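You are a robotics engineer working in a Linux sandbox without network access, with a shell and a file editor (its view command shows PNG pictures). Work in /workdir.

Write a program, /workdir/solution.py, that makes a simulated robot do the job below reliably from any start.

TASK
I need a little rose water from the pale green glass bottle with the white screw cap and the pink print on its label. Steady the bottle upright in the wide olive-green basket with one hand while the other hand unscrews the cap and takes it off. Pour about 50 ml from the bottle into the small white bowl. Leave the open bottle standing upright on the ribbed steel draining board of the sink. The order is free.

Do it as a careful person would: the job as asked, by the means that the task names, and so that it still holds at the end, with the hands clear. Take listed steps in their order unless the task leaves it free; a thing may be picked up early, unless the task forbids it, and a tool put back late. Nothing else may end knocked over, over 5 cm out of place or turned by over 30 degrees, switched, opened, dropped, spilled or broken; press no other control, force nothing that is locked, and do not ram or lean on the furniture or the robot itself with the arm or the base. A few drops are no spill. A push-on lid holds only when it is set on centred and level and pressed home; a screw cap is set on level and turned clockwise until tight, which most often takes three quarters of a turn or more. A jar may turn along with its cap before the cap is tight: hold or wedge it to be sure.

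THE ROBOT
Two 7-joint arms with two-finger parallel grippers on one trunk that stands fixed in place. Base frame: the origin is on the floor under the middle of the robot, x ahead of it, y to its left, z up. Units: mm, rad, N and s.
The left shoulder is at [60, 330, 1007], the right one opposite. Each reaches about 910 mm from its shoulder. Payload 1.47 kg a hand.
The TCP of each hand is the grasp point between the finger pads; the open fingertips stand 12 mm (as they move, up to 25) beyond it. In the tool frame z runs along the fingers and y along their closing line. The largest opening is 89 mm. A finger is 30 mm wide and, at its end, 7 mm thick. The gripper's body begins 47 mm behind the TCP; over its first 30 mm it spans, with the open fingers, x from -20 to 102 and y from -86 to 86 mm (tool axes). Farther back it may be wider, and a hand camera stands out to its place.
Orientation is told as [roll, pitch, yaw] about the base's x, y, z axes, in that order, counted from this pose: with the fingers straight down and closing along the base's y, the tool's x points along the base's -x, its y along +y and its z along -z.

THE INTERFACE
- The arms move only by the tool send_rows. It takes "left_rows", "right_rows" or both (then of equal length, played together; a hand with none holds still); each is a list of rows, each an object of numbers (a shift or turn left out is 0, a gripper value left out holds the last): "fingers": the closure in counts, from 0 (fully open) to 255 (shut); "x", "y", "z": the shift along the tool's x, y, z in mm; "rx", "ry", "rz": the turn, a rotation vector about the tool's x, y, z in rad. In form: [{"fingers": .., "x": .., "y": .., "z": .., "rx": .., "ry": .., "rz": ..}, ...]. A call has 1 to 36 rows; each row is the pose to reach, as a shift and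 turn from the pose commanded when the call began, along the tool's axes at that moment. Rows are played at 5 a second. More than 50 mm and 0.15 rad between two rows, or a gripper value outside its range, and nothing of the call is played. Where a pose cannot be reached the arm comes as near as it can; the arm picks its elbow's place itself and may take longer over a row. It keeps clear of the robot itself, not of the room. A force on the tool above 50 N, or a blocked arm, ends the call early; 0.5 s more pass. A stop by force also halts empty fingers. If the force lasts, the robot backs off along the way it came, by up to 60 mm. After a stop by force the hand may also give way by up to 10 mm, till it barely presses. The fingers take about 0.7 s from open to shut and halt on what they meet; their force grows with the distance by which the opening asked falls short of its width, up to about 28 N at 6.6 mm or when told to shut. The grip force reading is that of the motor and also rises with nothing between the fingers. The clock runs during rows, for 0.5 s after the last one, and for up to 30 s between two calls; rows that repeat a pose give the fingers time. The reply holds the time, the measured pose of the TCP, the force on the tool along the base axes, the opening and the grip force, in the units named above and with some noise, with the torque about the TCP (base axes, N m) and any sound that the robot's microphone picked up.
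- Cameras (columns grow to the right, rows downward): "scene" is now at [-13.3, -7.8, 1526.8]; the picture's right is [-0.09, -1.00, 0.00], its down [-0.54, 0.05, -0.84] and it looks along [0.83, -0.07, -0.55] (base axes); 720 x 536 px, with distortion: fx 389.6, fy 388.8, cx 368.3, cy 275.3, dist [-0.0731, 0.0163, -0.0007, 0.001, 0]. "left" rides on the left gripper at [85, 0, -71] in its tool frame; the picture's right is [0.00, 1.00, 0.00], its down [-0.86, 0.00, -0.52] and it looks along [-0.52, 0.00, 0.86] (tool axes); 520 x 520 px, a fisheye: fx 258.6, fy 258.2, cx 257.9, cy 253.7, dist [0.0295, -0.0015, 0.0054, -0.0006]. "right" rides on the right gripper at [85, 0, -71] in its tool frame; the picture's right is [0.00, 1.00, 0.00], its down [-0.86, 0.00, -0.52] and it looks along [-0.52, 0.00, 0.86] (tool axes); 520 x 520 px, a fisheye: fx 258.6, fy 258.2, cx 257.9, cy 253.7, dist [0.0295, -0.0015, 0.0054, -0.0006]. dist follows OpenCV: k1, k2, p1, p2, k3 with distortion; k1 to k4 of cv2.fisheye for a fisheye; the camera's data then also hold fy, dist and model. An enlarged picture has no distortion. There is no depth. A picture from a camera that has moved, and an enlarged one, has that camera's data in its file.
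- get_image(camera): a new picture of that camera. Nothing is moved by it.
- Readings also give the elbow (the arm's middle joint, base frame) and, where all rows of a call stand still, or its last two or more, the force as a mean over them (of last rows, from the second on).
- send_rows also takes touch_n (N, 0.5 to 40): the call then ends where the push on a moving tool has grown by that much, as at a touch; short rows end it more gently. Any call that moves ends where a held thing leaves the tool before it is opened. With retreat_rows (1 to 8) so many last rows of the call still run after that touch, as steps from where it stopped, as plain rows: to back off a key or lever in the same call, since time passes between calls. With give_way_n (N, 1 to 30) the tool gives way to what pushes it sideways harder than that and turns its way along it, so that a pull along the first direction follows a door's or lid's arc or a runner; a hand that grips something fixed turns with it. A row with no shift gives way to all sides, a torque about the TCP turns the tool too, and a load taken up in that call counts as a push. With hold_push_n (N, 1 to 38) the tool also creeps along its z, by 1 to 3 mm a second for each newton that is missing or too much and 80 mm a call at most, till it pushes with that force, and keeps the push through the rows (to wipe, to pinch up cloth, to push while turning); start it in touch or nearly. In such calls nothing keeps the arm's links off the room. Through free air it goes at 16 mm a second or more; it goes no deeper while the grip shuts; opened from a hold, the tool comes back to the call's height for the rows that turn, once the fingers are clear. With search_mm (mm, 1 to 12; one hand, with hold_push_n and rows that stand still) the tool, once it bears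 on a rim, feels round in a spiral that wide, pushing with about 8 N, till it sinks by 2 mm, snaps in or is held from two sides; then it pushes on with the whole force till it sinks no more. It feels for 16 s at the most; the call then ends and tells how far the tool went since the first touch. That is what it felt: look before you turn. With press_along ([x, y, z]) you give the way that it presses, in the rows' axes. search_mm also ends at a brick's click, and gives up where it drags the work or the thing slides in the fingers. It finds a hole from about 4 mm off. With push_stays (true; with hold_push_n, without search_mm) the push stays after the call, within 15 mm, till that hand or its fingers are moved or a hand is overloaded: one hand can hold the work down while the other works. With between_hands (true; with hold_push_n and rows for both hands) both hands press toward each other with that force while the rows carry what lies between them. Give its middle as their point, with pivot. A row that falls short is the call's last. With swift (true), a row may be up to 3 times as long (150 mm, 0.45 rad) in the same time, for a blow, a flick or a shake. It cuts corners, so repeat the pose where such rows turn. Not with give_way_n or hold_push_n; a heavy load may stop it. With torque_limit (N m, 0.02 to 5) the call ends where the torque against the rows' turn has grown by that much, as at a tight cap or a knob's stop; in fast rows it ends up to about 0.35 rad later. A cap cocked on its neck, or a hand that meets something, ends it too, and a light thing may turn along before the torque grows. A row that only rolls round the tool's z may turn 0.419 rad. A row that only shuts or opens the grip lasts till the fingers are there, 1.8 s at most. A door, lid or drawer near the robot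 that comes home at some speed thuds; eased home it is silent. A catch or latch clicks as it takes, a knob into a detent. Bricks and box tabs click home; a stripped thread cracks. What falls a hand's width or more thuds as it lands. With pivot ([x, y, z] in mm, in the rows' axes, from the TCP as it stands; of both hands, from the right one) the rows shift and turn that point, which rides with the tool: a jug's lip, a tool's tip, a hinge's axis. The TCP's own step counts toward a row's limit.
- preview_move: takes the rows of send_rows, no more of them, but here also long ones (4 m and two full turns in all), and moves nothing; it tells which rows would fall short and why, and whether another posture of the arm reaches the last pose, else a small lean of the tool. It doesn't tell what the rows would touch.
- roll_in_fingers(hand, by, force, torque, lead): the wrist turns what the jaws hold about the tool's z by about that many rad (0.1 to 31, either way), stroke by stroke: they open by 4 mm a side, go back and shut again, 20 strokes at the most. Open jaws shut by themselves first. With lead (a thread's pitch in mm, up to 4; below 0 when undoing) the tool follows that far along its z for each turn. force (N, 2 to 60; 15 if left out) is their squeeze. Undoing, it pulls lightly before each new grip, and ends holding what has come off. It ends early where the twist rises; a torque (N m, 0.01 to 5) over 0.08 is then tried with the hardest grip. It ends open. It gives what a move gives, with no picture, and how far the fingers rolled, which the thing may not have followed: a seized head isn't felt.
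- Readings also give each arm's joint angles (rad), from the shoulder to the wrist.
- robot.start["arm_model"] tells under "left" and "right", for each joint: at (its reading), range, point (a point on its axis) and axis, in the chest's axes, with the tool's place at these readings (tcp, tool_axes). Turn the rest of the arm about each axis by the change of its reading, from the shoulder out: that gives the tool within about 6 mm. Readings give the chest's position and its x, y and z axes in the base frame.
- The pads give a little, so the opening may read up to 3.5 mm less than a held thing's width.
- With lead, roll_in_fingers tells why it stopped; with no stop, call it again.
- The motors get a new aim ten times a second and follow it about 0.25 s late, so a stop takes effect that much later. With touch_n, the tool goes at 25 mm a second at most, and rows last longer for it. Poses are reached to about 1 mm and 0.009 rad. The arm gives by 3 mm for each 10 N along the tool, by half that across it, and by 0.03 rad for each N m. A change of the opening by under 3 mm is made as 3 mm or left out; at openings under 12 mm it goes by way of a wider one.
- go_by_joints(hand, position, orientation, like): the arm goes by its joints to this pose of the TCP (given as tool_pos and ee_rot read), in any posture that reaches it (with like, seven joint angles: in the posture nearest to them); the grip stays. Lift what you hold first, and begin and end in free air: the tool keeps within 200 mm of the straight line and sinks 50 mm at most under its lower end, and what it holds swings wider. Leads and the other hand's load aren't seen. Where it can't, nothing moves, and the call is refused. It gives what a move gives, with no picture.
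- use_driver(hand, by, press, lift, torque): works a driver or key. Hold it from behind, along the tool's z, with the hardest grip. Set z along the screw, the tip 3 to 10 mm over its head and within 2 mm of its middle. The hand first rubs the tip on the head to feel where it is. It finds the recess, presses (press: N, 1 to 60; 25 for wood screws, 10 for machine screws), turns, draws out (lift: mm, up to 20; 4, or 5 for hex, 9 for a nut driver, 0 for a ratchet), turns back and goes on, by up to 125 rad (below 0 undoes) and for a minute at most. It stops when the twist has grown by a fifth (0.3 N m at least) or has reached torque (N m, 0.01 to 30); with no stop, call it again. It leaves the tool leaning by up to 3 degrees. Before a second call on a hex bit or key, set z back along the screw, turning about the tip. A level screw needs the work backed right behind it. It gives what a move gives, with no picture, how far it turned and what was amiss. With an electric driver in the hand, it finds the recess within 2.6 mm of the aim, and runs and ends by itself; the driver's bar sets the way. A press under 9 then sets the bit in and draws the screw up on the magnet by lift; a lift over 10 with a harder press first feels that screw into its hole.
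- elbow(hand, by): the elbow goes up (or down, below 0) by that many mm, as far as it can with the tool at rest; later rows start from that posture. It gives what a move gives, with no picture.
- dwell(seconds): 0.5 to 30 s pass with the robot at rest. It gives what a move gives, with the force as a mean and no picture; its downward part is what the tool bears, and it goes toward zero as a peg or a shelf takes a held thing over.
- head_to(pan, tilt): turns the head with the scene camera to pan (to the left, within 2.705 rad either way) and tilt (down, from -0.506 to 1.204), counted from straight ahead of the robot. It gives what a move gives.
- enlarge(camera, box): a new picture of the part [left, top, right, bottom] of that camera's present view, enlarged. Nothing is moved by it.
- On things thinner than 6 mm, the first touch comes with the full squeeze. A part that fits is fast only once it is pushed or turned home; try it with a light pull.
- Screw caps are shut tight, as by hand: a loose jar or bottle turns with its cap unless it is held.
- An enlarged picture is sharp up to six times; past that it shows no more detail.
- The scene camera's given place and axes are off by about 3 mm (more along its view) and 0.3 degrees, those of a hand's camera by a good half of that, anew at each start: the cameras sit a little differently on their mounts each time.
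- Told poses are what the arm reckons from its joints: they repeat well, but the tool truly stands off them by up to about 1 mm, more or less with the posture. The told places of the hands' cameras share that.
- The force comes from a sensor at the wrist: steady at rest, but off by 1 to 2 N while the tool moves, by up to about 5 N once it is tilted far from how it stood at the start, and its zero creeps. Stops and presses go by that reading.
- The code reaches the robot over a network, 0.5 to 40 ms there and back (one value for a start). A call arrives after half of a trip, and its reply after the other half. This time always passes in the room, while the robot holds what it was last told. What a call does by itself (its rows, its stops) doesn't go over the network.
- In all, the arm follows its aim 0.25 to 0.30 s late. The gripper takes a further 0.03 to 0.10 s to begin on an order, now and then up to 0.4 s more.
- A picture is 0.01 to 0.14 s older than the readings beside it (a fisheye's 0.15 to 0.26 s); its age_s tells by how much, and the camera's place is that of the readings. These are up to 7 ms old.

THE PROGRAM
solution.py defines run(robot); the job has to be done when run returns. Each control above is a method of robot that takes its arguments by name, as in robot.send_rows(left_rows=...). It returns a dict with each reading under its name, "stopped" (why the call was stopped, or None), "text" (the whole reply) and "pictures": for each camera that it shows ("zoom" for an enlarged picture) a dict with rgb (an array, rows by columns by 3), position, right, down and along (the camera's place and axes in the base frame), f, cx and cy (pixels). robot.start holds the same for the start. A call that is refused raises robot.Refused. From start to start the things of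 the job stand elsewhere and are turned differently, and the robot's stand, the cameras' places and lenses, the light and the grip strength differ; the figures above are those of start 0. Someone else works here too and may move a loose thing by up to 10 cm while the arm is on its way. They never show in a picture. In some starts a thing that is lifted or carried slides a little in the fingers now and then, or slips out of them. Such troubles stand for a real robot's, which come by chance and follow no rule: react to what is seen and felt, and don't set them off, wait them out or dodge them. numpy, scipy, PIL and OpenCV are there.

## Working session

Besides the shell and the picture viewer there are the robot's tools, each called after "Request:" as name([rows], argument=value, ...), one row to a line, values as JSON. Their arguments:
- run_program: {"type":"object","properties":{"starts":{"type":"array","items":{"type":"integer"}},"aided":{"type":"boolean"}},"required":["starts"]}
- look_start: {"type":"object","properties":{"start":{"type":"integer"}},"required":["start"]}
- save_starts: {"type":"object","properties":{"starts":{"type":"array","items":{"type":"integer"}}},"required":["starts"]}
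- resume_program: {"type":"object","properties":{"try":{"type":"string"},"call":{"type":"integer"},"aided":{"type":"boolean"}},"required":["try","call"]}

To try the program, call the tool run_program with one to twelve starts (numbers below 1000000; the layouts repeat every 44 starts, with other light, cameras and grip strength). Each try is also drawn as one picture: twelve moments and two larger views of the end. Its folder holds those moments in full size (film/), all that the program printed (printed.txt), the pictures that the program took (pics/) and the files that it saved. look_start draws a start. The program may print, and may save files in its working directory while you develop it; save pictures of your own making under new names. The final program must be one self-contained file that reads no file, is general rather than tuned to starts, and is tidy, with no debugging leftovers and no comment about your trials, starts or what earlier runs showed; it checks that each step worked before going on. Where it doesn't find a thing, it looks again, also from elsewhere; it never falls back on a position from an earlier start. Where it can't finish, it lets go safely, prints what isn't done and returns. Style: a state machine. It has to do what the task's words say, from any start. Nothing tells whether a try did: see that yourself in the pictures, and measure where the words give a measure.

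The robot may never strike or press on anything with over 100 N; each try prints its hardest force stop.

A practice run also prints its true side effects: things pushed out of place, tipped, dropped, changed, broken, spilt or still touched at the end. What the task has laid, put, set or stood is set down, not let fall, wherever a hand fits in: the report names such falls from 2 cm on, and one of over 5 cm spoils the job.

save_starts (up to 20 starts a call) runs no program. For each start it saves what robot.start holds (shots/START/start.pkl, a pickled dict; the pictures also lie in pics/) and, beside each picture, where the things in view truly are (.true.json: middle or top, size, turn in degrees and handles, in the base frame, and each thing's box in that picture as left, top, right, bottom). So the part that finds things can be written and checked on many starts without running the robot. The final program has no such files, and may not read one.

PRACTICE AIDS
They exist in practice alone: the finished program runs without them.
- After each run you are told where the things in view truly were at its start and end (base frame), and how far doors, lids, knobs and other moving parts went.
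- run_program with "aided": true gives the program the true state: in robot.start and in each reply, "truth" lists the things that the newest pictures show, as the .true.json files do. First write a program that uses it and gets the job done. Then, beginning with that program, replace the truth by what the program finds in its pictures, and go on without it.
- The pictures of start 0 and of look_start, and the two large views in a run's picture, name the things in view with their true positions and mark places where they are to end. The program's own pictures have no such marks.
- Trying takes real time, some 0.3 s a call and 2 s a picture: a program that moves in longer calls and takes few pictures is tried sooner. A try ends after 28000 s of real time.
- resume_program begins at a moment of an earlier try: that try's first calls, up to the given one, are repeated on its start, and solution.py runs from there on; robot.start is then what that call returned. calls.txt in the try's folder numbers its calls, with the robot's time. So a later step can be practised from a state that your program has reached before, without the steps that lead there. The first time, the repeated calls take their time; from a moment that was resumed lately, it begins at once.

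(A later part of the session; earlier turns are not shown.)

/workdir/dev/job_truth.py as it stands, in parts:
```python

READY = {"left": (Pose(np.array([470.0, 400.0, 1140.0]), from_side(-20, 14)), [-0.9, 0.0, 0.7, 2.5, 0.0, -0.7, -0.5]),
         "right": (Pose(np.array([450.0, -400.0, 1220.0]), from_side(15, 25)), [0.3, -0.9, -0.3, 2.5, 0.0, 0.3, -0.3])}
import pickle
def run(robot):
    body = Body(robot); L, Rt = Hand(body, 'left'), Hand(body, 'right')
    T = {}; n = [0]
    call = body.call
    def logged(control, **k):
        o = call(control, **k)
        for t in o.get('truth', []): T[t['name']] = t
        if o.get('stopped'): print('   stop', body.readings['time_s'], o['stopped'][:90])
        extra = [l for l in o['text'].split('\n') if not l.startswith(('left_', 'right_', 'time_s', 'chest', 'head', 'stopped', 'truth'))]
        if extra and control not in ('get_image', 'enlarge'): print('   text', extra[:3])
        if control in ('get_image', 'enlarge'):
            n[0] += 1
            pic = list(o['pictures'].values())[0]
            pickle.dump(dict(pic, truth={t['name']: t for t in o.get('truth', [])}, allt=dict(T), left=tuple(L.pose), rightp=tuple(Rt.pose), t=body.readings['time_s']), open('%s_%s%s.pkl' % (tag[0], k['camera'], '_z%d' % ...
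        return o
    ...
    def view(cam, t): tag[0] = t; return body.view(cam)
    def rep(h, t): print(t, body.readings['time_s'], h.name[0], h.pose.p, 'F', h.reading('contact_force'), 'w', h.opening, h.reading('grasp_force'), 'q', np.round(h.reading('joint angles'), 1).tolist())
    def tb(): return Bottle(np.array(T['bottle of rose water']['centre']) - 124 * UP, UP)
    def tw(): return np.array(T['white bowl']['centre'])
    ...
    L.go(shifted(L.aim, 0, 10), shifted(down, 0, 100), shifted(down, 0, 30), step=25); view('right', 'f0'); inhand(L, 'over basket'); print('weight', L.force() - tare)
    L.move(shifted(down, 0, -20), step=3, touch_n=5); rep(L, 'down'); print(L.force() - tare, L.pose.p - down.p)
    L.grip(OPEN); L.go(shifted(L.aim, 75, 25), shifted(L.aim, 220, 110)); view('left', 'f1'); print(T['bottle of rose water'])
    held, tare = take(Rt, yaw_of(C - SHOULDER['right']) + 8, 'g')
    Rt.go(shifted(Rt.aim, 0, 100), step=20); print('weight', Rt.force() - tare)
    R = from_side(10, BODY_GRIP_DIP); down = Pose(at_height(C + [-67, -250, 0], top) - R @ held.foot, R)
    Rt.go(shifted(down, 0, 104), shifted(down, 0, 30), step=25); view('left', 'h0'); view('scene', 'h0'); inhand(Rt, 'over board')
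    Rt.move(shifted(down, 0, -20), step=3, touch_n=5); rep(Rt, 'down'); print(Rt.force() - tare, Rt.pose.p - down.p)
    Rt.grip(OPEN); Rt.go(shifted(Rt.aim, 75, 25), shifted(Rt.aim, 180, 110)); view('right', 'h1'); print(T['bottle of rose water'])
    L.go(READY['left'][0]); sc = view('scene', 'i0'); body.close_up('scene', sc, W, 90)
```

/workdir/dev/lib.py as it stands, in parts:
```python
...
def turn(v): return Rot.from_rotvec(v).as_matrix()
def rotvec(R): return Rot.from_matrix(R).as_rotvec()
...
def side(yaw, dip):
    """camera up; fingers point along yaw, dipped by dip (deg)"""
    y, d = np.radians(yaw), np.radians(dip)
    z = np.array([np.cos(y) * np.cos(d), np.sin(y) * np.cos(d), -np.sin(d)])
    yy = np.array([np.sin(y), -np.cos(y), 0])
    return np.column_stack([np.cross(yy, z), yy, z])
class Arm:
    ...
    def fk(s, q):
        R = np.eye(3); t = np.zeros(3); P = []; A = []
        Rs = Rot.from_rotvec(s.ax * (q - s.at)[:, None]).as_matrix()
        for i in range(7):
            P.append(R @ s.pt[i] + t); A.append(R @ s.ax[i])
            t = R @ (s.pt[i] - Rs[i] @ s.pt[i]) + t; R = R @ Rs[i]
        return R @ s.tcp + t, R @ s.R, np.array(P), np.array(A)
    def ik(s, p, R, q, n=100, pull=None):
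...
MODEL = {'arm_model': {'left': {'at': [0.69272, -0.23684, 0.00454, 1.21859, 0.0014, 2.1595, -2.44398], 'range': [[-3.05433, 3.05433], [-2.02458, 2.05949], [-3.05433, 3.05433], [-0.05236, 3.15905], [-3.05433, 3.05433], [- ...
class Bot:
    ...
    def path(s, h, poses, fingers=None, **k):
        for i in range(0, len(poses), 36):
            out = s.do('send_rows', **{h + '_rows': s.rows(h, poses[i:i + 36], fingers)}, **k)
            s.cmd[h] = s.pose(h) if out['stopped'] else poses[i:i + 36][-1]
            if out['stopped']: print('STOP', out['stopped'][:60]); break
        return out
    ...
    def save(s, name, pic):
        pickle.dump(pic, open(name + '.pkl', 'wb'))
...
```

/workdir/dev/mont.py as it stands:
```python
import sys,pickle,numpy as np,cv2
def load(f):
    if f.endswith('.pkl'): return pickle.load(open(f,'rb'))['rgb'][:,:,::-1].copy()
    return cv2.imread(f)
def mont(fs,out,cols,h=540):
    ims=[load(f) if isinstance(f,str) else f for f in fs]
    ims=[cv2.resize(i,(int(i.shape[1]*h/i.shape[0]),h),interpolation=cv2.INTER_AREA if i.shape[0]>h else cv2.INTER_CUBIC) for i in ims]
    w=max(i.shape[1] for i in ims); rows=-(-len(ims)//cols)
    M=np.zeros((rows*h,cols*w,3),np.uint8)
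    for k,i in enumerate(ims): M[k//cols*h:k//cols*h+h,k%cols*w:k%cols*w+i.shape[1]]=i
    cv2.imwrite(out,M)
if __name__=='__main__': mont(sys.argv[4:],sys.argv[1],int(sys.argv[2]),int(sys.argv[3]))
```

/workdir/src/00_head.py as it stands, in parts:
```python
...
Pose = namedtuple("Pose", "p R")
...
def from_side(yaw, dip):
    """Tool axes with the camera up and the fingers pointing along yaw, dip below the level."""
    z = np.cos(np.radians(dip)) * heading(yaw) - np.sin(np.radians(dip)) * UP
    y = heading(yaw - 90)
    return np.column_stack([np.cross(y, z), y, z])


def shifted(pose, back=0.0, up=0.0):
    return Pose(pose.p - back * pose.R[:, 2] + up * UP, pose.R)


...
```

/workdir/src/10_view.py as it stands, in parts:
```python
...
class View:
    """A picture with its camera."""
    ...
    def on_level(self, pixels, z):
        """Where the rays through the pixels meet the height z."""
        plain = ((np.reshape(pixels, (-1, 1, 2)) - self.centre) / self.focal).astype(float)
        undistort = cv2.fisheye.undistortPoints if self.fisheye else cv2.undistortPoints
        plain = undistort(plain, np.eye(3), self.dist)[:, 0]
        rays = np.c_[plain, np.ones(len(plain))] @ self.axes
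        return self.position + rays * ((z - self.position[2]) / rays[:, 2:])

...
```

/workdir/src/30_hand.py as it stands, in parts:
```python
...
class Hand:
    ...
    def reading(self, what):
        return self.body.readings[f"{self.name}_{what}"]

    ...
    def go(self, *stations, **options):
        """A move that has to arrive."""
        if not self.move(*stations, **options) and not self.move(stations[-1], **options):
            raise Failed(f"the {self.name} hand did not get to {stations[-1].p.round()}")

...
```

View /workdir/runs/014_start4/film.png

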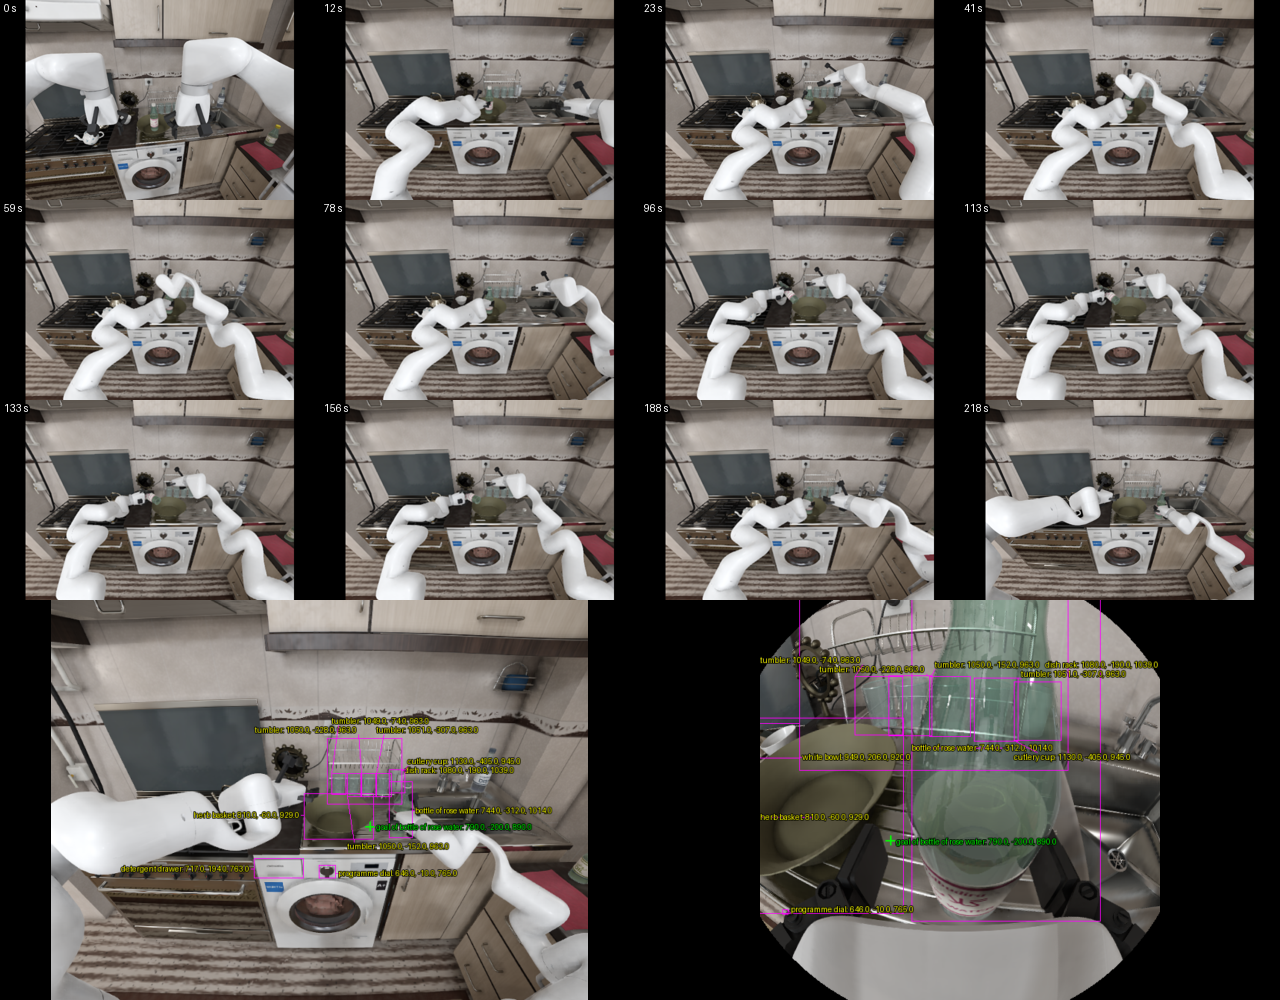

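```bash
cd /workdir; ls runs/014_start4 runs/014_start4/film; tail -12 runs/014_start4/calls.txt | cut -c1-250; python3 - <<'E'
import sys; sys.path.insert(0,'dev')
from lib import *
for h,qs in (('right',[[0.3,-1.0,-0.5,2.6,0,0.5,-0.4],[2.8,-1.4,-1.1,1.0,-1.4,1.0,-0.3],[2.1,-1.7,-1.5,1.5,-2.1,0.7,0.5],[2.6,-1.7,-1.4,1.5,-2.5,0.5,0.8],[1.9,-1.7,-1.5,2.0,-2.6,0.7,1.0]]),('left',[[0.3,-0.9,-0.5,2.7,1.2,0.2,-1.6],[0.6,0.9,-0.2,1.0,2.3,0.2,-2.1],[0.2,0.8,-0.2,1.0,1.6,0.7,-1.6],[0.09,0.86,0.62,1.58,0.07,-0.51,-0.5]])):
    a=Arm(MODEL,h)
    for q in qs:
        p,R,P,A=a.fk(np.array(q)); print(h,q,'tcp',p.round(),'elbow',P[3].round(),'P2',P[2].round(),'wrist',P[5].round())
E
```

```text
runs/014_start4:
a0_left.pkl
a0_right.pkl
a0_scene.pkl
a0_scene_z2.pkl
a0_scene_z3.pkl
a0_scene_z4.pkl
b150_left.pkl
b75_left.pkl
c0_right.pkl
c0_scene.pkl
c1_right.pkl
c2_right.pkl
c3_right.pkl
calls.txt
d0_right.pkl
d1_right.pkl
e60_right.pkl
e60_right_z17.pkl
e70_right.pkl
e70_right_z19.pkl
e80_right.pkl
e80_right_z21.pkl
e90_right.pkl
f0_right.pkl
f1_left.pkl
film
film.png
g150_right.pkl
g75_right.pkl
h0_left.pkl
h0_scene.pkl
p91_right_z22.pkl
p92_right_z23.pkl
p93_right_z24.pkl
pics
printed.txt
q0_right_z26.pkl
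q1_right.pkl
q1_right_z28.pkl
solution.py

runs/014_start4/film:
00_0s.png
01_12s.png
02_23s.png
03_41s.png
04_59s.png
05_78s.png
06_96s.png
07_113s.png
08_133s.png
09_156s.png
10_188s.png
11_218s.png
164 199.9 s dwell
165 201.1 s send_rows
166 204.1 s send_rows
167 205.1 s dwell
168 208.9 s send_rows
169 208.9 s get_image
170 208.9 s get_image
171 212.4 s send_rows
172 213.4 s dwell
173 215.6 s send_rows
174 216.6 s send_rows
175 217.6 s send_rows
right [0.3, -1.0, -0.5, 2.6, 0, 0.5, -0.4] tcp [ 451. -401. 1179.] elbow [-144. -420. 1204.] P2 [-176. -403. 1165.] wrist [ 204. -434. 1246.]
right [2.8, -1.4, -1.1, 1.0, -1.4, 1.0, -0.3] tcp [ 798.  -59. 1184.] elbow [ 344. -381. 1080.] P2 [ 332. -427. 1057.] wrist [ 632. -251. 1233.]
right [2.1, -1.7, -1.5, 1.5, -2.1, 0.7, 0.5] tcp [ 830. -404.  905.] elbow [ 252. -555.  973.] P2 [ 207. -581.  969.] wrist [ 594. -475.  983.]
right [2.6, -1.7, -1.4, 1.5, -2.5, 0.5, 0.8] tcp [ 781.  -24. 1026.] elbow [ 337. -436.  978.] P2 [ 309. -480.  969.] wrist [ 600. -208. 1022.]
right [1.9, -1.7, -1.5, 2.0, -2.6, 0.7, 1.0] tcp [ 739. -307.  975.] elbow [ 204. -589.  973.] P2 [ 154. -605.  969.] wrist [ 506. -413. 1006.]
left [0.3, -0.9, -0.5, 2.7, 1.2, 0.2, -1.6] tcp [ 475.  418. 1132.] elbow [-124.  413. 1225.] P2 [-159.  398. 1189.] wrist [ 226.  414. 1202.]
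left [0.6, 0.9, -0.2, 1.0, 2.3, 0.2, -2.1] tcp [ 823.  -43. 1023.] elbow [ 282.  191. 1149.] P2 [ 249.  200. 1189.] wrist [ 595.   36. 1115.]
left [0.2, 0.8, -0.2, 1.0, 1.6, 0.7, -1.6] tcp [ 880.  164. 1113.] elbow [ 303.  291. 1174.] P2 [ 266.  288. 1211.] wrist [ 654.  270. 1175.]
left [0.09, 0.86, 0.62, 1.58, 0.07, -0.51, -0.5] tcp [ 757.  -58. 1006.] elbow [ 306.  277. 1166.] P2 [ 281.  310. 1198.] wrist [ 526.   57. 1003.]
```

```bash
cd /workdir; python3 dev/mont.py /tmp/a.png 2 536 $(ls runs/014_start4/film/* | sed -n '1p;3p;6p;12p'); ls runs/014_start4/film/
```

```text
00_0s.png
01_12s.png
02_23s.png
03_41s.png
04_59s.png
05_78s.png
06_96s.png
07_113s.png
08_133s.png
09_156s.png
10_188s.png
11_218s.png
```

View /tmp/a.png

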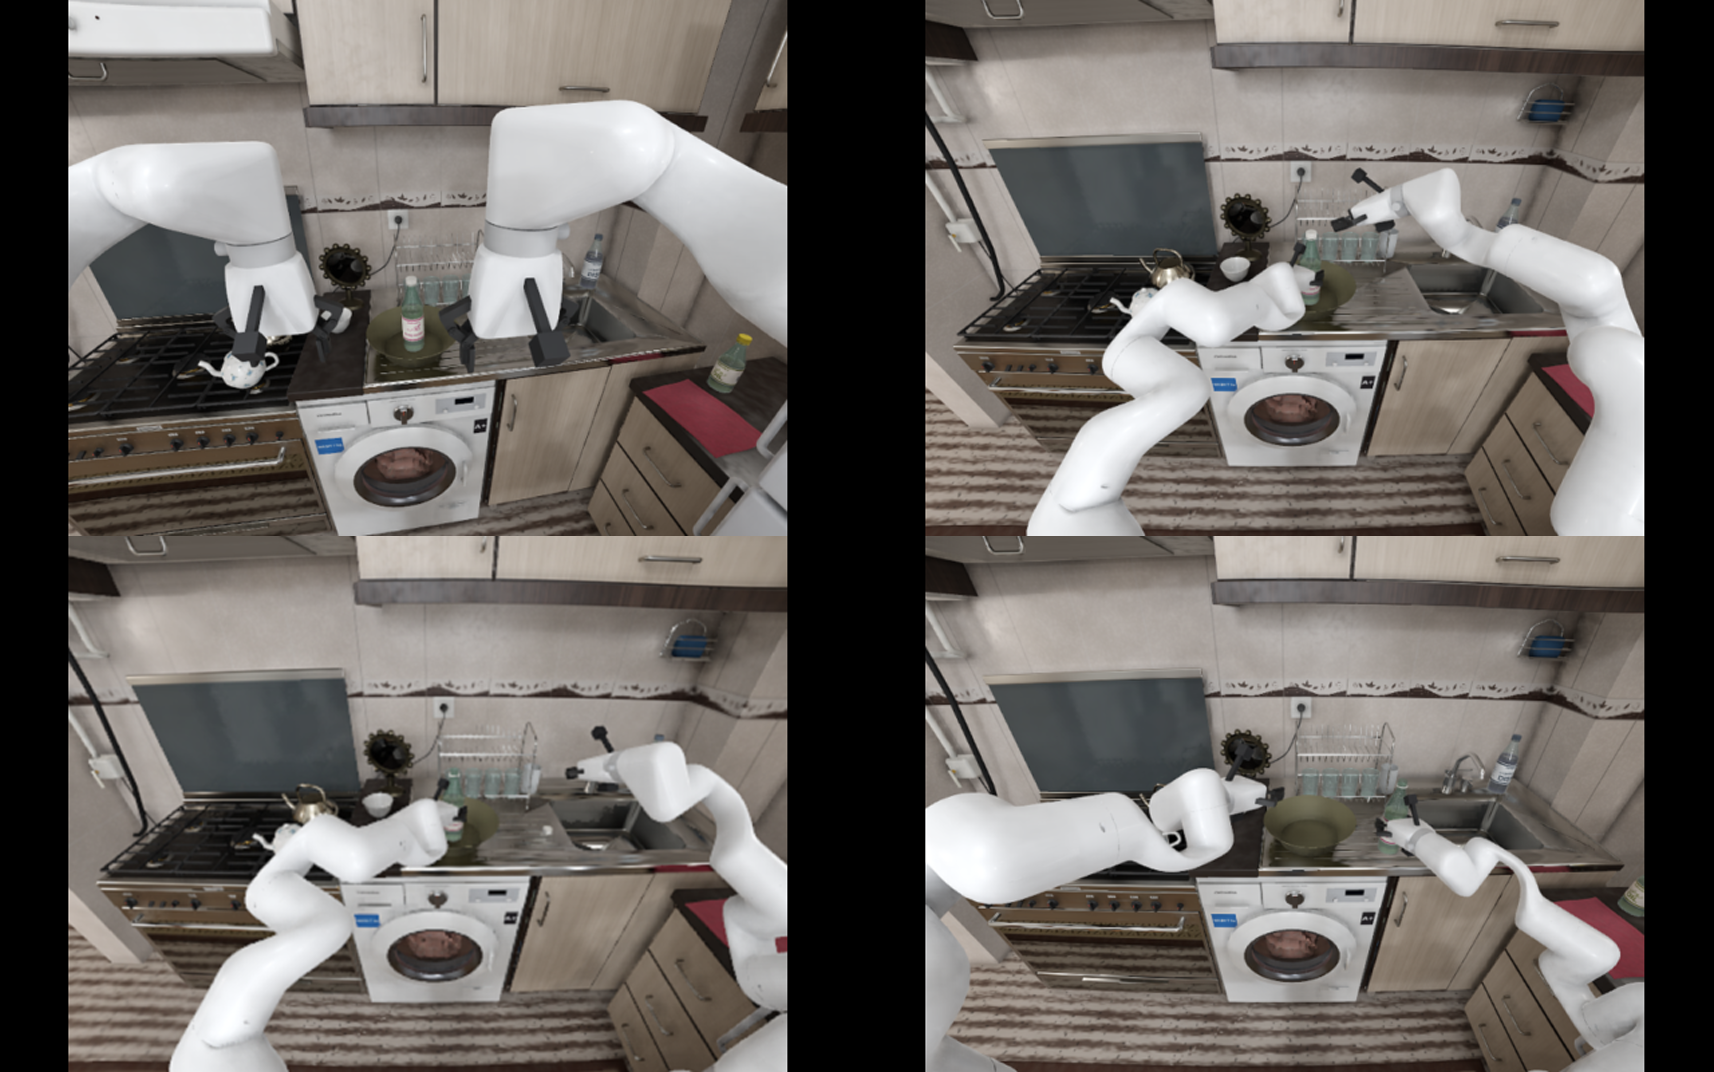

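```bash
cd /workdir; cat > dev/e8.py <<'E'
import pickle
def run(robot):
    seen={}
    for i,(pan,tilt) in enumerate([(-0.9,0.6),(-1.6,0.6),(-2.5,0.6),(0.9,0.6),(1.7,0.6),(2.6,0.6)]):
        o=robot.head_to(pan=pan,tilt=tilt)
        o=robot.get_image(camera='scene')
        pickle.dump(o['pictures']['scene'],open('h%d.pkl'%i,'wb'))
        for t in o.get('truth',[]): seen[t['name']]=t
    for t in seen.values(): print(t)
E
cp dev/e8.py solution.py; python3 - <<'E'
import json,glob
for s in range(32):
    t=json.load(open(glob.glob('/workdir/shots/%d/pics/*scene*.true.json'%s)[0]))
    t=t if isinstance(t,list) else t.get('things',t)
    d={x['name']:x for x in t}
    print(s,d['bottle of rose water']['centre'] if 'bottle of rose water' in d else None, d['white bowl']['centre'] if 'white bowl' in d else None, [ (k,v.get('centre')) for k,v in d.items() if 'fridge' in k])
E
```

```text
0 [760.0, -60.0, 1018.0] [727.0, 260.0, 920.0] []
1 [810.0, -110.0, 1018.0] [894.0, 155.0, 920.0] []
2 [760.0, -60.0, 1018.0] [798.0, 231.0, 920.0] []
3 [710.0, -60.0, 1018.0] [852.0, 247.0, 920.0] []
4 [810.0, -60.0, 1018.0] [949.0, 206.0, 920.0] []
5 [710.0, -60.0, 1018.0] [645.0, 272.0, 920.0] []
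6 [710.0, -10.0, 1018.0] [879.0, 236.0, 920.0] []
7 [760.0, -60.0, 1018.0] [876.0, 196.0, 920.0] []
8 [760.0, -60.0, 1018.0] [917.0, 244.0, 920.0] []
9 [810.0, -110.0, 1018.0] [699.0, 150.0, 920.0] []
10 [810.0, -60.0, 1018.0] [832.0, 250.0, 920.0] []
11 [760.0, -110.0, 1018.0] [861.0, 166.0, 920.0] []
12 [760.0, -60.0, 1018.0] [848.0, 186.0, 920.0] []
13 [760.0, -10.0, 1018.0] [728.0, 315.0, 920.0] []
14 [760.0, -110.0, 1018.0] [770.0, 170.0, 920.0] []
15 [760.0, -110.0, 1018.0] [789.0, 187.0, 920.0] []
16 [710.0, -60.0, 1018.0] [634.0, 230.0, 920.0] []
17 [760.0, -110.0, 1018.0] [782.0, 149.0, 920.0] []
18 [810.0, -60.0, 1018.0] [716.0, 218.0, 920.0] []
19 [710.0, -110.0, 1018.0] [602.0, 160.0, 920.0] []
20 [760.0, -110.0, 1018.0] [866.0, 138.0, 920.0] []
21 [760.0, -60.0, 1018.0] [683.0, 204.0, 920.0] []
22 [710.0, -60.0, 1018.0] [647.0, 183.0, 920.0] []
23 [810.0, -60.0, 1018.0] [739.0, 247.0, 920.0] []
24 [810.0, -10.0, 1018.0] [705.0, 238.0, 920.0] []
25 [810.0, -10.0, 1018.0] [707.0, 311.0, 920.0] []
26 [760.0, -10.0, 1018.0] [798.0, 224.0, 920.0] []
27 [710.0, -60.0, 1018.0] [674.0, 180.0, 920.0] []
28 [760.0, -60.0, 1018.0] [929.0, 257.0, 920.0] []
29 [810.0, -60.0, 1018.0] [916.0, 240.0, 920.0] []
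30 [760.0, -110.0, 1018.0] [826.0, 155.0, 920.0] []
31 [760.0, -110.0, 1018.0] [757.0, 192.0, 920.0] []
```

Request:
run_program(starts=[4], aided=true)

```text
start 4: the program ran to its end; ended at 11 s after 12 calls; force stops 0; side effects: none; picture: runs/015_start4/film.png
truly, at the start (base frame, mm): bottle of rose water middle [810.0, -60.0, 1018.0], turned -90.0 degrees; white bowl middle [949.0, 206.0, 920.0], turned 104.0 degrees; draining board top [790.0, -200.0, 890.0], turned -90.0 degrees
truly, at the end (base frame, mm): bottle of rose water middle [810.0, -60.0, 1018.0], turned -90.0 degrees; white bowl middle [949.0, 206.0, 920.0], turned 104.0 degrees; draining board top [790.0, -200.0, 890.0], turned -90.0 degrees
{'name': 'bottle of rose water', 'centre': [810.0, -60.0, 1018.0], 'size': [68.0, 68.0, 248.0], 'yaw': -90.0, 'tilt': 0, 'foot_top_z': [894.0, 1142.0]}
{'name': 'white bowl', 'centre': [949.0, 206.0, 920.0], 'size': [110.0, 95.0, 61.0], 'yaw': 104.0, 'tilt': 0, 'foot_top_z': [890.0, 951.0]}
{'name': 'draining board', 'top': [790.0, -200.0, 890.0], 'size': [400.0, 200.0], 'yaw': -90.0}
```

```bash
cd /workdir; python3 dev/mont.py /tmp/a.png 3 480 runs/015_start4/h?.pkl
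```

```text
(no output)
```

View /tmp/a.png

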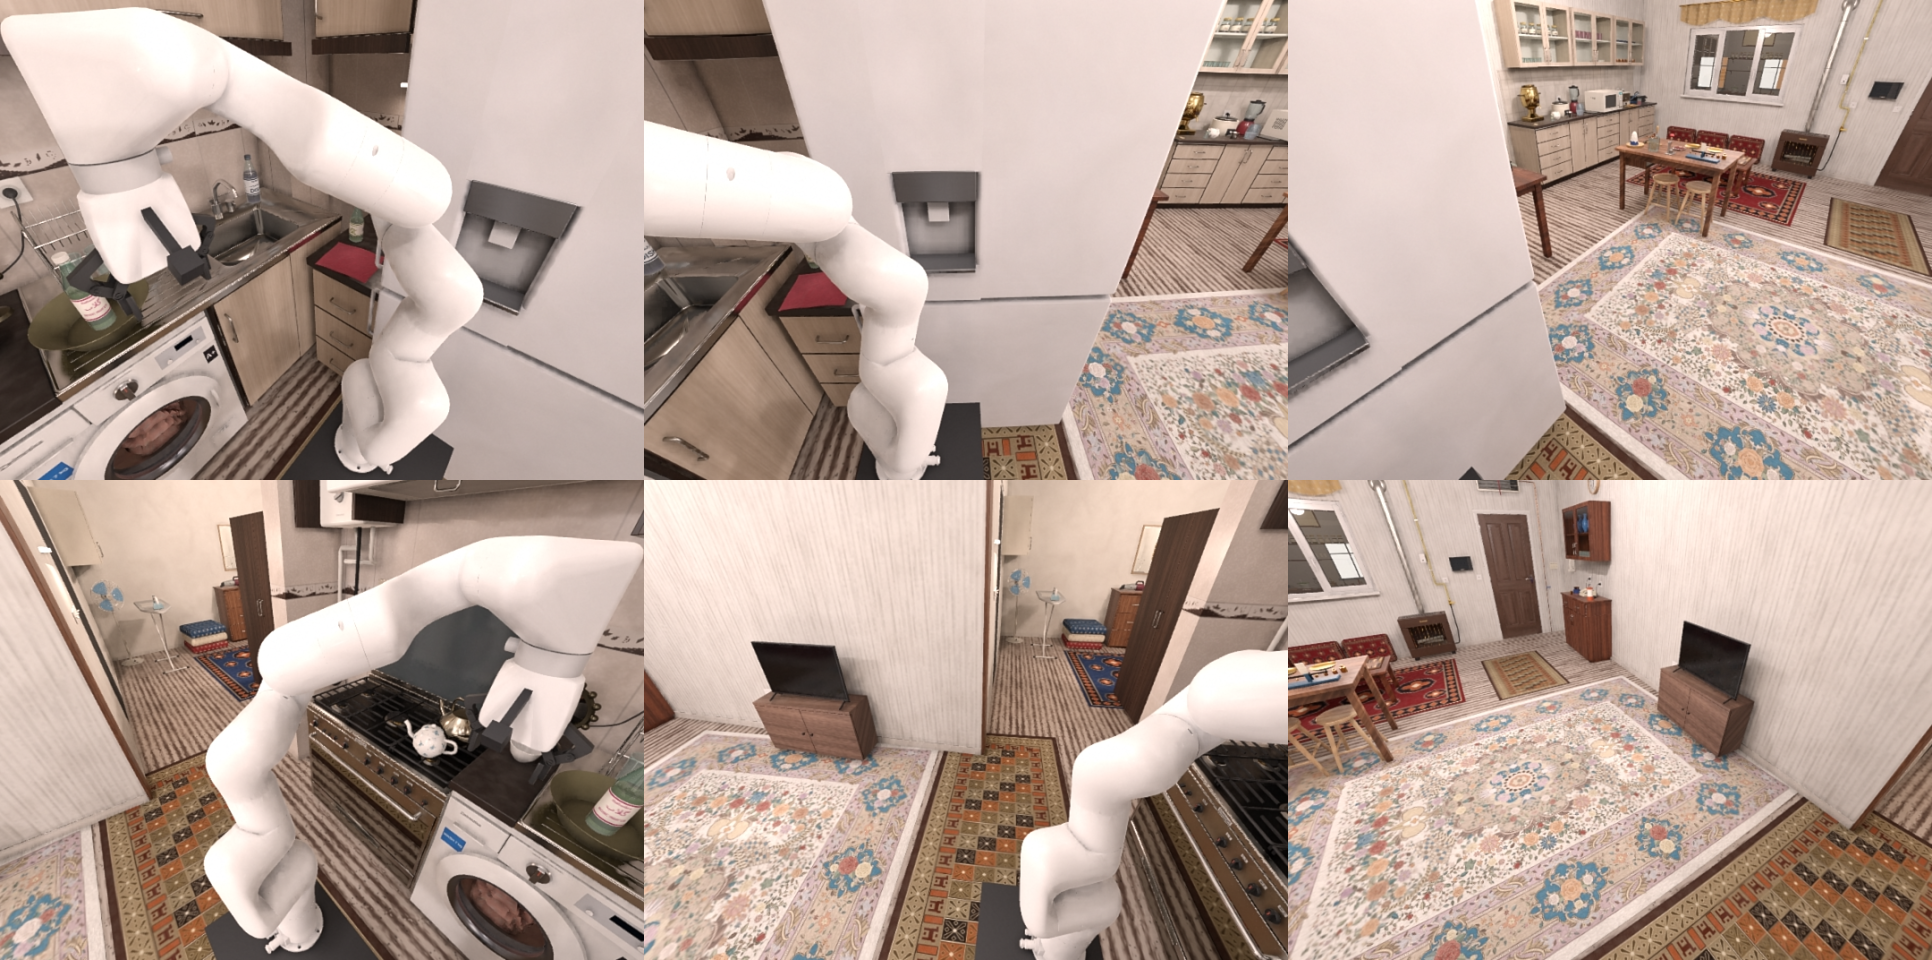

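```bash
cd /workdir; cat src/00_head.py src/10_view.py src/30_hand.py > /tmp/base.py; python3 - <<'E'
import sys; sys.path.insert(0,'/tmp')
from base import *
import pickle
v=View(pickle.load(open('runs/015_start4/h1.pkl','rb')))
s=536/480
for z in (0,50):
  print(v.on_level(np.array([[1062-644,420],[985-644,425]])*s,z))
v=View(pickle.load(open('runs/015_start4/h2.pkl','rb')))
for z in (0,50):
  print(v.on_level(np.array([[1564-1288,408],[1515-1288,470]])*s,z))
E
```

```text
[[-580.26136219 -699.97937904    0.        ]
 [-178.30174433 -691.98193808    0.        ]]
[[-564.660583   -679.92168692   50.        ]
 [-175.88169762 -672.18649153   50.        ]]
[[-5.50223640e+02 -6.98298013e+02  0.00000000e+00]
 [-2.09314364e+02 -6.73587789e+02 -2.27373675e-13]]
[[-537.84419246 -677.13792617   50.        ]
 [-208.1137355  -653.23797934   50.        ]]
```

```bash
cd /workdir; python3 - <<'E'
import sys; sys.path.insert(0,'dev')
from lib import *
def show(h,p,yaw,dip,q0):
    a=Arm(MODEL,h); q,ok=a.ik(np.array(p,float),side(yaw,dip),q0,pull=np.array(q0)); pp,R,P,A=a.fk(q); print(h,p,yaw,dip,ok,q.round(2).tolist(),'elbow',P[3].round(),'wrist',P[5].round()); return q
for p,yaw,dip in (([560,450,1150],-10,14),([600,420,1120],-15,14),([620,400,1130],-20,20),([600,400,1130],-10,30)):
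    show('left',p,yaw,dip,[-0.2,0.2,0,2.2,0,-0.7,-0.5])
    show('left',p,yaw,dip,[-0.2,0.2,0,1.2,0,-0.7,-0.5])
for p,yaw,dip in (([560,-380,1150],10,14),([600,-380,1150],10,25),([620,-380,1180],10,30)):
    show('right',p,yaw,dip,[-0.2,0.2,0,2.2,0,-0.7,-0.5])
    show('right',p,yaw,dip,[-0.2,0.2,0,1.2,0,-0.7,-0.5])
C=np.array([760,-60,894.])
for yaw in (-10,20,55): show('right',(C+[0,0,255]).tolist(),yaw,30,[0.2,0.5,0,1.5,0,-0.5,-0.5])
show('right',(C+[0,0,112]).tolist(),29,14,[0.2,0.5,0,1.5,0,-0.5,-0.5])
show('right',(C+[-67,-250,112]).tolist(),10,14,[0.2,0.5,0,1.5,0,-0.5,-0.5])
show('right',(C+[20,-330,20]).tolist(),10,30,[0.2,0.5,0,1.5,0,-0.5,-0.5])
show('left',(C+[0,0,112]).tolist(),-37,14,[0.2,0.5,0,1.5,0,-0.5,-0.5])
E
```

```text
left [560, 450, 1150] -10 14 True [-0.43, -0.1, -0.26, 2.29, -1.36, -0.85, 0.95] elbow [  73.  351. 1304.] wrist [ 324.  554. 1167.]
left [560, 450, 1150] -10 14 True [-0.44, -0.1, -0.26, 2.29, -1.36, -0.85, 0.95] elbow [  73.  351. 1304.] wrist [ 324.  554. 1167.]
left [600, 420, 1120] -15 14 True [-0.41, 0.05, -0.18, 2.24, -1.26, -0.88, 0.83] elbow [ 116.  365. 1297.] wrist [ 371.  540. 1130.]
left [600, 420, 1120] -15 14 True [-0.41, 0.05, -0.19, 2.24, -1.25, -0.89, 0.83] elbow [ 116.  365. 1297.] wrist [ 371.  540. 1130.]
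left [620, 400, 1130] -20 20 True [-0.34, 0.11, -0.22, 2.0, -1.55, -0.85, 1.16] elbow [ 134.  368. 1293.] wrist [ 416.  548. 1186.]
left [620, 400, 1130] -20 20 True [-0.34, 0.11, -0.22, 2.0, -1.55, -0.85, 1.16] elbow [ 134.  368. 1293.] wrist [ 416.  548. 1186.]
left [600, 400, 1130] -10 30 True [-0.43, -0.03, -0.05, 1.93, -2.02, -0.62, 1.74] elbow [  98.  350. 1301.] wrist [ 409.  510. 1265.]
left [600, 400, 1130] -10 30 True [0.57, -0.4, -0.63, 2.37, 0.55, 0.1, -0.85] elbow [  14.  396. 1293.] wrist [ 355.  385. 1210.]
right [560, -380, 1150] 10 14 True [-0.17, -0.26, -0.31, 2.46, -1.18, -0.66, 0.81] elbow [  32. -341. 1303.] wrist [ 321. -478. 1159.]
right [560, -380, 1150] 10 14 True [0.74, -0.63, -0.86, 2.64, -0.15, -0.33, -0.35] elbow [ -21. -458. 1263.] wrist [ 303. -399. 1140.]
right [600, -380, 1150] 10 25 True [-0.5, -0.1, 0.04, 2.04, -1.81, -0.59, 1.56] elbow [  81. -339. 1304.] wrist [ 392. -494. 1253.]
right [600, -380, 1150] 10 25 True [0.7, -0.47, -0.71, 2.42, 0.34, -0.03, -0.66] elbow [   9. -418. 1287.] wrist [ 347. -377. 1200.]
right [620, -380, 1180] 10 30 True [0.28, -0.3, -0.33, 2.21, 0.61, 0.24, -0.79] elbow [  26. -358. 1301.] wrist [ 374. -368. 1257.]
right [620, -380, 1180] 10 30 True [0.23, -0.3, -0.29, 2.2, 0.65, 0.25, -0.82] elbow [  26. -354. 1302.] wrist [ 374. -367. 1258.]
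right [760.0, -60.0, 1149.0] -10 30 True [1.17, 0.62, -0.99, 1.42, -0.19, 0.45, 0.83] elbow [ 177. -169. 1228.] wrist [ 515.  -74. 1228.]
right [760.0, -60.0, 1149.0] 20 30 True [0.47, 0.36, -0.12, 1.6, 0.06, 0.14, -0.02] elbow [ 198. -266. 1263.] wrist [ 523. -145. 1207.]
right [760.0, -60.0, 1149.0] 55 30 True [-0.25, 0.54, 0.71, 1.36, 0.54, 0.57, -1.07] elbow [ 247. -343. 1239.] wrist [ 572. -212. 1241.]
right [760.0, -60.0, 1006.0] 29 14 True [0.01, 0.68, 0.38, 1.81, -0.24, -0.61, -0.08] elbow [ 283. -310. 1203.] wrist [ 531. -179.  992.]
right [693.0, -310.0, 1006.0] 10 14 True [-0.15, 0.37, 0.06, 2.29, -0.34, -0.86, 0.14] elbow [ 215. -350. 1261.] wrist [ 441. -365.  993.]
right [780.0, -390.0, 914.0] 10 30 True [-0.68, 0.75, 0.6, 1.89, -0.33, -0.35, -0.22] elbow [ 258. -451. 1193.] wrist [ 530. -417.  973.]
left [760.0, -60.0, 1006.0] -37 14 True [0.14, 0.84, 0.46, 1.55, -0.18, -0.49, -0.21] elbow [ 304.  271. 1167.] wrist [545.  82. 994.]
```

```bash
cd /workdir; python3 - <<'E'
s=open('dev/job_truth.py').read()
s=s.replace('''READY = {"left": (Pose(np.array([470.0, 400.0, 1140.0]), from_side(-20, 14)), [-0.9, 0.0, 0.7, 2.5, 0.0, -0.7, -0.5]),
         "right": (Pose(np.array([450.0, -400.0, 1220.0]), from_side(15, 25)), [0.3, -0.9, -0.3, 2.5, 0.0, 0.3, -0.3])}''','''READY = {"left": (Pose(np.array([600.0, 400.0, 1130.0]), from_side(0, 14)), [-0.1, 0.0, 0.0, 2.4, 0.0, -0.6, 0.0]),
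         "right": (Pose(np.array([600.0, -340.0, 1150.0]), from_side(0, 14)), [0.0, 0.0, 0.0, 2.4, 0.0, -0.6, 0.0])}''')
s=s.replace("if not l.startswith(('left_', 'right_', 'time_s', 'chest', 'head', 'stopped', 'truth'))]","if not l.startswith(('left_', 'right_', 'time_s', 'chest', 'head', 'stopped', 'truth')) and 'joints allow' not in l]\n        if 'right_elbow' in o: E.append(np.r_[o['time_s'], o['right_elbow'], o['left_elbow'], o['right_joint angles'], o['left_joint angles']]); np.save('E.npy', E)")
s=s.replace("T = {}; n = [0]","T = {}; n = [0]; E = []")
s=s.replace("np.round(h.reading('joint angles'), 1).tolist())\n    def tb","np.round(h.reading('joint angles'), 1).tolist(), 'elbow', h.reading('elbow'))\n    def tb")
s=s.replace("Rt.go(shifted(Rt.aim, 75, 25), shifted(Rt.aim, 180, 110))","Rt.go(shifted(Rt.aim, 75, 25), shifted(Rt.aim, 120, 110))")
open('dev/job_truth.py','w').write(s)
E
cat src/00_head.py src/10_view.py src/30_hand.py dev/job_truth.py > solution.py
```

```text
(no output)
```

Request:
run_program(starts=[19], aided=true)

```text
start 19: the program crashed; ended at 28 s after 21 calls; force stops 0; side effects: bottle rose water is still touched; picture: runs/016_start19/film.png
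truly, at the start (base frame, mm): bottle of rose water middle [710.0, -110.0, 1018.0], turned -90.0 degrees; white bowl middle [602.0, 160.0, 920.0], turned 121.0 degrees; draining board top [690.0, -250.0, 890.0], turned -90.0 degrees
truly, at the end (base frame, mm): bottle of rose water middle [708.0, -116.0, 1018.0], turned -92.0 degrees; white bowl middle [602.0, 160.0, 920.0], turned 121.0 degrees; draining board top [690.0, -250.0, 890.0], turned -90.0 degrees; lid middle [707.0, -116.0, 1138.0], turned -92.0 degrees; herb basket middle [710.0, -110.0, 929.0], turned -90.0 degrees; tumbler middle [949.0, -124.0, 963.0], turned -40.0 degrees; tumbler middle [949.0, -202.0, 963.0], turned -26.0 degrees; programme dial middle [546.0, -60.0, 765.0], turned to 0.0 degrees (shut 0.0, open 120.0); tumbler middle [950.0, -278.0, 963.0], turned -132.0 degrees; washer power key middle [550.0, -190.0, 755.0], slid to -0.0 (shut 0.0, open 3.0); dish rack middle [980.0, -240.0, 1039.0], turned -90.0 degrees; washer start key middle [550.0, -290.0, 755.0], slid to -0.0 (shut 0.0, open 3.0); tumbler middle [951.0, -357.0, 963.0], turned -26.0 degrees; detergent drawer middle [617.0, 144.0, 763.0], slid to 0.0 (shut 0.0, open 160.0); table mirror middle [1020.0, 130.0, 1027.0], turned -102.0 degrees
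truly, parts that move: washer start key slides from 0 (shut) to 3 (open) mm: -0 at the start, -0 to -0 on the way, -0 at the end; washer power key slides from 0 (shut) to 3 (open) mm: -0 at the start, -0 to -0 on the way, -0 at the end; back right burner knob turns from 0 (shut) to 160 (open) degrees: 0 at the start, 0 to 0 on the way, 0 at the end; detergent drawer slides from 0 (shut) to 160 (open) mm: 0 at the start, 0 to 0 on the way, 0 at the end; programme dial turns from 0 (shut) to 120 (open) degrees: 0 at the start, 0 to 0 on the way, 0 at the end
ready 3.7 r [ 600.1 -339.7 1150.1] F [0.1, -0.2, 0.1] w 88.7 0.3 q [-0.1, -0.3, 0.1, 2.6, -0.2, -0.5, 0.2] elbow [33.8, -323.9, 1303.1]
ready 7.5 l [ 599.6  399.8 1129.7] F [0.5, 0.5, 0.5] w 88.7 0.0 q [0.1, -0.2, -0.4, 2.5, -0.5, -0.6, 0.3] elbow [52.8, 350.1, 1304.0]
b 150 [ 710. -110.  894.]
b 75 [ 710. -110.  894.]
gripped 20.6 l [ 709.  -105.8 1007.5] F [1.1, 3.2, 1.7] w 66.5 27.8 q [0.5, 0.7, 0.0, 1.6, -0.4, -0.6, 0.3] elbow [271.0, 220.0, 1186.2]
half 35 18.43494882292201
   text ['right hand out of reach, approached as far as the arm can: row 12 (row 12: joint 7 at its end (1 is at the shoulder); short by 6.0 mm and 0.07 rad)']
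   text ['right hand out of reach, approached as far as the arm can: row 2 (row 2: joint 7 at its end (1 is at the shoulder); short by 6.0 mm and 0.07 rad)']
Traceback (most recent call last):
  File "solution.py", line 335, in run
    Rt.go(shifted(cap(mid - half), 70)); view('right', 'c1'); b = tb(); print('cap', T['lid']['centre'])
    ~~~~~^^^^^^^^^^^^^^^^^^^^^^^^^^^^^^
  File "solution.py", line 271, in go
    raise Failed(f"the {self.name} hand did not get to {stations[-1].p.round()}")
<run_path>.Failed: the right hand did not get to [ 642.  -95. 1188.]
```

```bash
cd /workdir; python3 - <<'E'
import numpy as np
np.set_printoptions(precision=2,suppress=True,linewidth=200)
print(np.load('runs/016_start19/E.npy'))
E
```

```text
[[   3.7    33.8  -323.9  1303.1    43.    342.   1304.1    -0.13   -0.27    0.05    2.55   -0.18   -0.47    0.16    0.71   -0.24    0.04    1.44    0.02    1.94   -2.38]
 [   7.5    33.8  -323.9  1303.1    52.8   350.1  1304.     -0.13   -0.27    0.05    2.55   -0.18   -0.47    0.15    0.09   -0.2    -0.38    2.53   -0.49   -0.56    0.28]
 [   8.7    33.8  -323.9  1303.1    52.8   350.1  1304.     -0.13   -0.27    0.05    2.55   -0.18   -0.47    0.15    0.09   -0.2    -0.38    2.53   -0.49   -0.56    0.28]
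 [  12.3    33.8  -323.9  1303.1   156.    290.8  1286.     -0.13   -0.27    0.05    2.55   -0.18   -0.47    0.15    0.4     0.18   -0.03    2.19   -0.63   -0.64    0.45]
 [  13.9    33.8  -323.9  1303.1   224.2   249.9  1243.     -0.13   -0.27    0.05    2.55   -0.18   -0.47    0.15    0.46    0.48   -0.02    1.95   -0.48   -0.66    0.33]
 [  17.9    33.8  -323.9  1303.1   272.    221.1  1185.1    -0.13   -0.27    0.05    2.55   -0.18   -0.47    0.15    0.47    0.75    0.02    1.61   -0.45   -0.59    0.32]
 [  18.9    33.8  -323.9  1303.1   272.    221.1  1185.1    -0.13   -0.27    0.05    2.55   -0.18   -0.47    0.15    0.47    0.75    0.02    1.61   -0.45   -0.59    0.32]
 [  20.6    33.8  -323.9  1303.1   271.    220.   1186.2    -0.13   -0.27    0.05    2.55   -0.18   -0.47    0.15    0.48    0.75    0.01    1.62   -0.44   -0.58    0.31]
 [  23.5   273.   -316.9  1214.    270.    220.1  1186.9     0.26    0.68   -0.89    0.85   -1.62   -1.47    1.89    0.48    0.74    0.01    1.62   -0.44   -0.58    0.31]
 [  26.7   194.2  -113.   1160.    271.    219.   1186.1     1.2     1.11   -2.1     1.19   -1.77   -1.15    3.06    0.48    0.75    0.01    1.61   -0.43   -0.59    0.3 ]
 [  27.6   215.   -111.1  1135.1   271.    219.   1186.1     1.1     1.24   -2.29    1.17   -1.57   -1.3     3.06    0.48    0.75    0.01    1.61   -0.43   -0.59    0.3 ]]
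```

```bash
cd /workdir; cat > dev/k4.py <<'E'
import sys; sys.path.insert(0,'dev')
from lib import *
def follow(a,q,p1,R1,n=40,L=300,lam=1e-4):
    p0,R0,_,_=a.fk(q); w=rotvec(R1@R0.T); q=q.copy()
    for t in np.arange(1,n+1)/n:
        p=p0+t*(p1-p0); R=turn(w*t)@R0
        for k in range(20):
            pp,RR,P,A=a.fk(q); e=np.r_[(p-pp)/L,rotvec(R@RR.T)]
            if np.linalg.norm(e)<2e-4: break
            J=np.vstack([np.cross(A,pp-P).T/L,A.T]); d=J.T@np.linalg.solve(J@J.T+lam*np.eye(6),e)
            q=np.clip(q+d*min(1,0.2/np.abs(d).max()),a.rng[:,0],a.rng[:,1])
    return q
if __name__=='__main__':
  E=np.load(sys.argv[1])
  for h,sl in (('right',slice(7,14)),('left',slice(14,21))):
    a=Arm(MODEL,h); Q=E[:,sl]
    for i in range(1,len(Q)):
        if np.abs(Q[i]-Q[i-1]).max()>0.1:
            p,R,_,_=a.fk(Q[i]); q=follow(a,Q[i-1],p,R); print(h,E[i,0],Q[i].round(2),q.round(2),np.abs(q-Q[i]).max().round(2))
E
python3 dev/k4.py runs/016_start19/E.npy
```

```text
right 23.5 [ 0.26  0.68 -0.89  0.85 -1.62 -1.47  1.88] [ 1.93 -1.12 -1.19  1.79 -0.79  0.79 -0.28] 2.26
right 26.7 [ 1.2   1.11 -2.1   1.19 -1.78 -1.15  3.06] [ 1.23  1.05 -2.02  1.18 -1.88 -1.09  3.05] 0.11
right 27.6 [ 1.1   1.24 -2.29  1.17 -1.57 -1.3   3.06] [ 1.13  1.21 -2.24  1.17 -1.62 -1.26  3.05] 0.05
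left 7.5 [ 0.09 -0.2  -0.38  2.53 -0.49 -0.56  0.28] [ 0.2  -0.28 -0.28  2.19  2.69  0.11 -2.78] 3.18
left 12.3 [ 0.4   0.18 -0.03  2.19 -0.63 -0.64  0.45] [ 0.41  0.18 -0.04  2.19 -0.63 -0.64  0.45] 0.01
left 13.9 [ 0.46  0.48 -0.02  1.95 -0.48 -0.66  0.33] [ 0.47  0.48 -0.03  1.95 -0.48 -0.66  0.34] 0.01
left 17.9 [ 0.47  0.75  0.02  1.61 -0.45 -0.59  0.32] [ 0.48  0.75  0.01  1.61 -0.46 -0.59  0.32] 0.01
```

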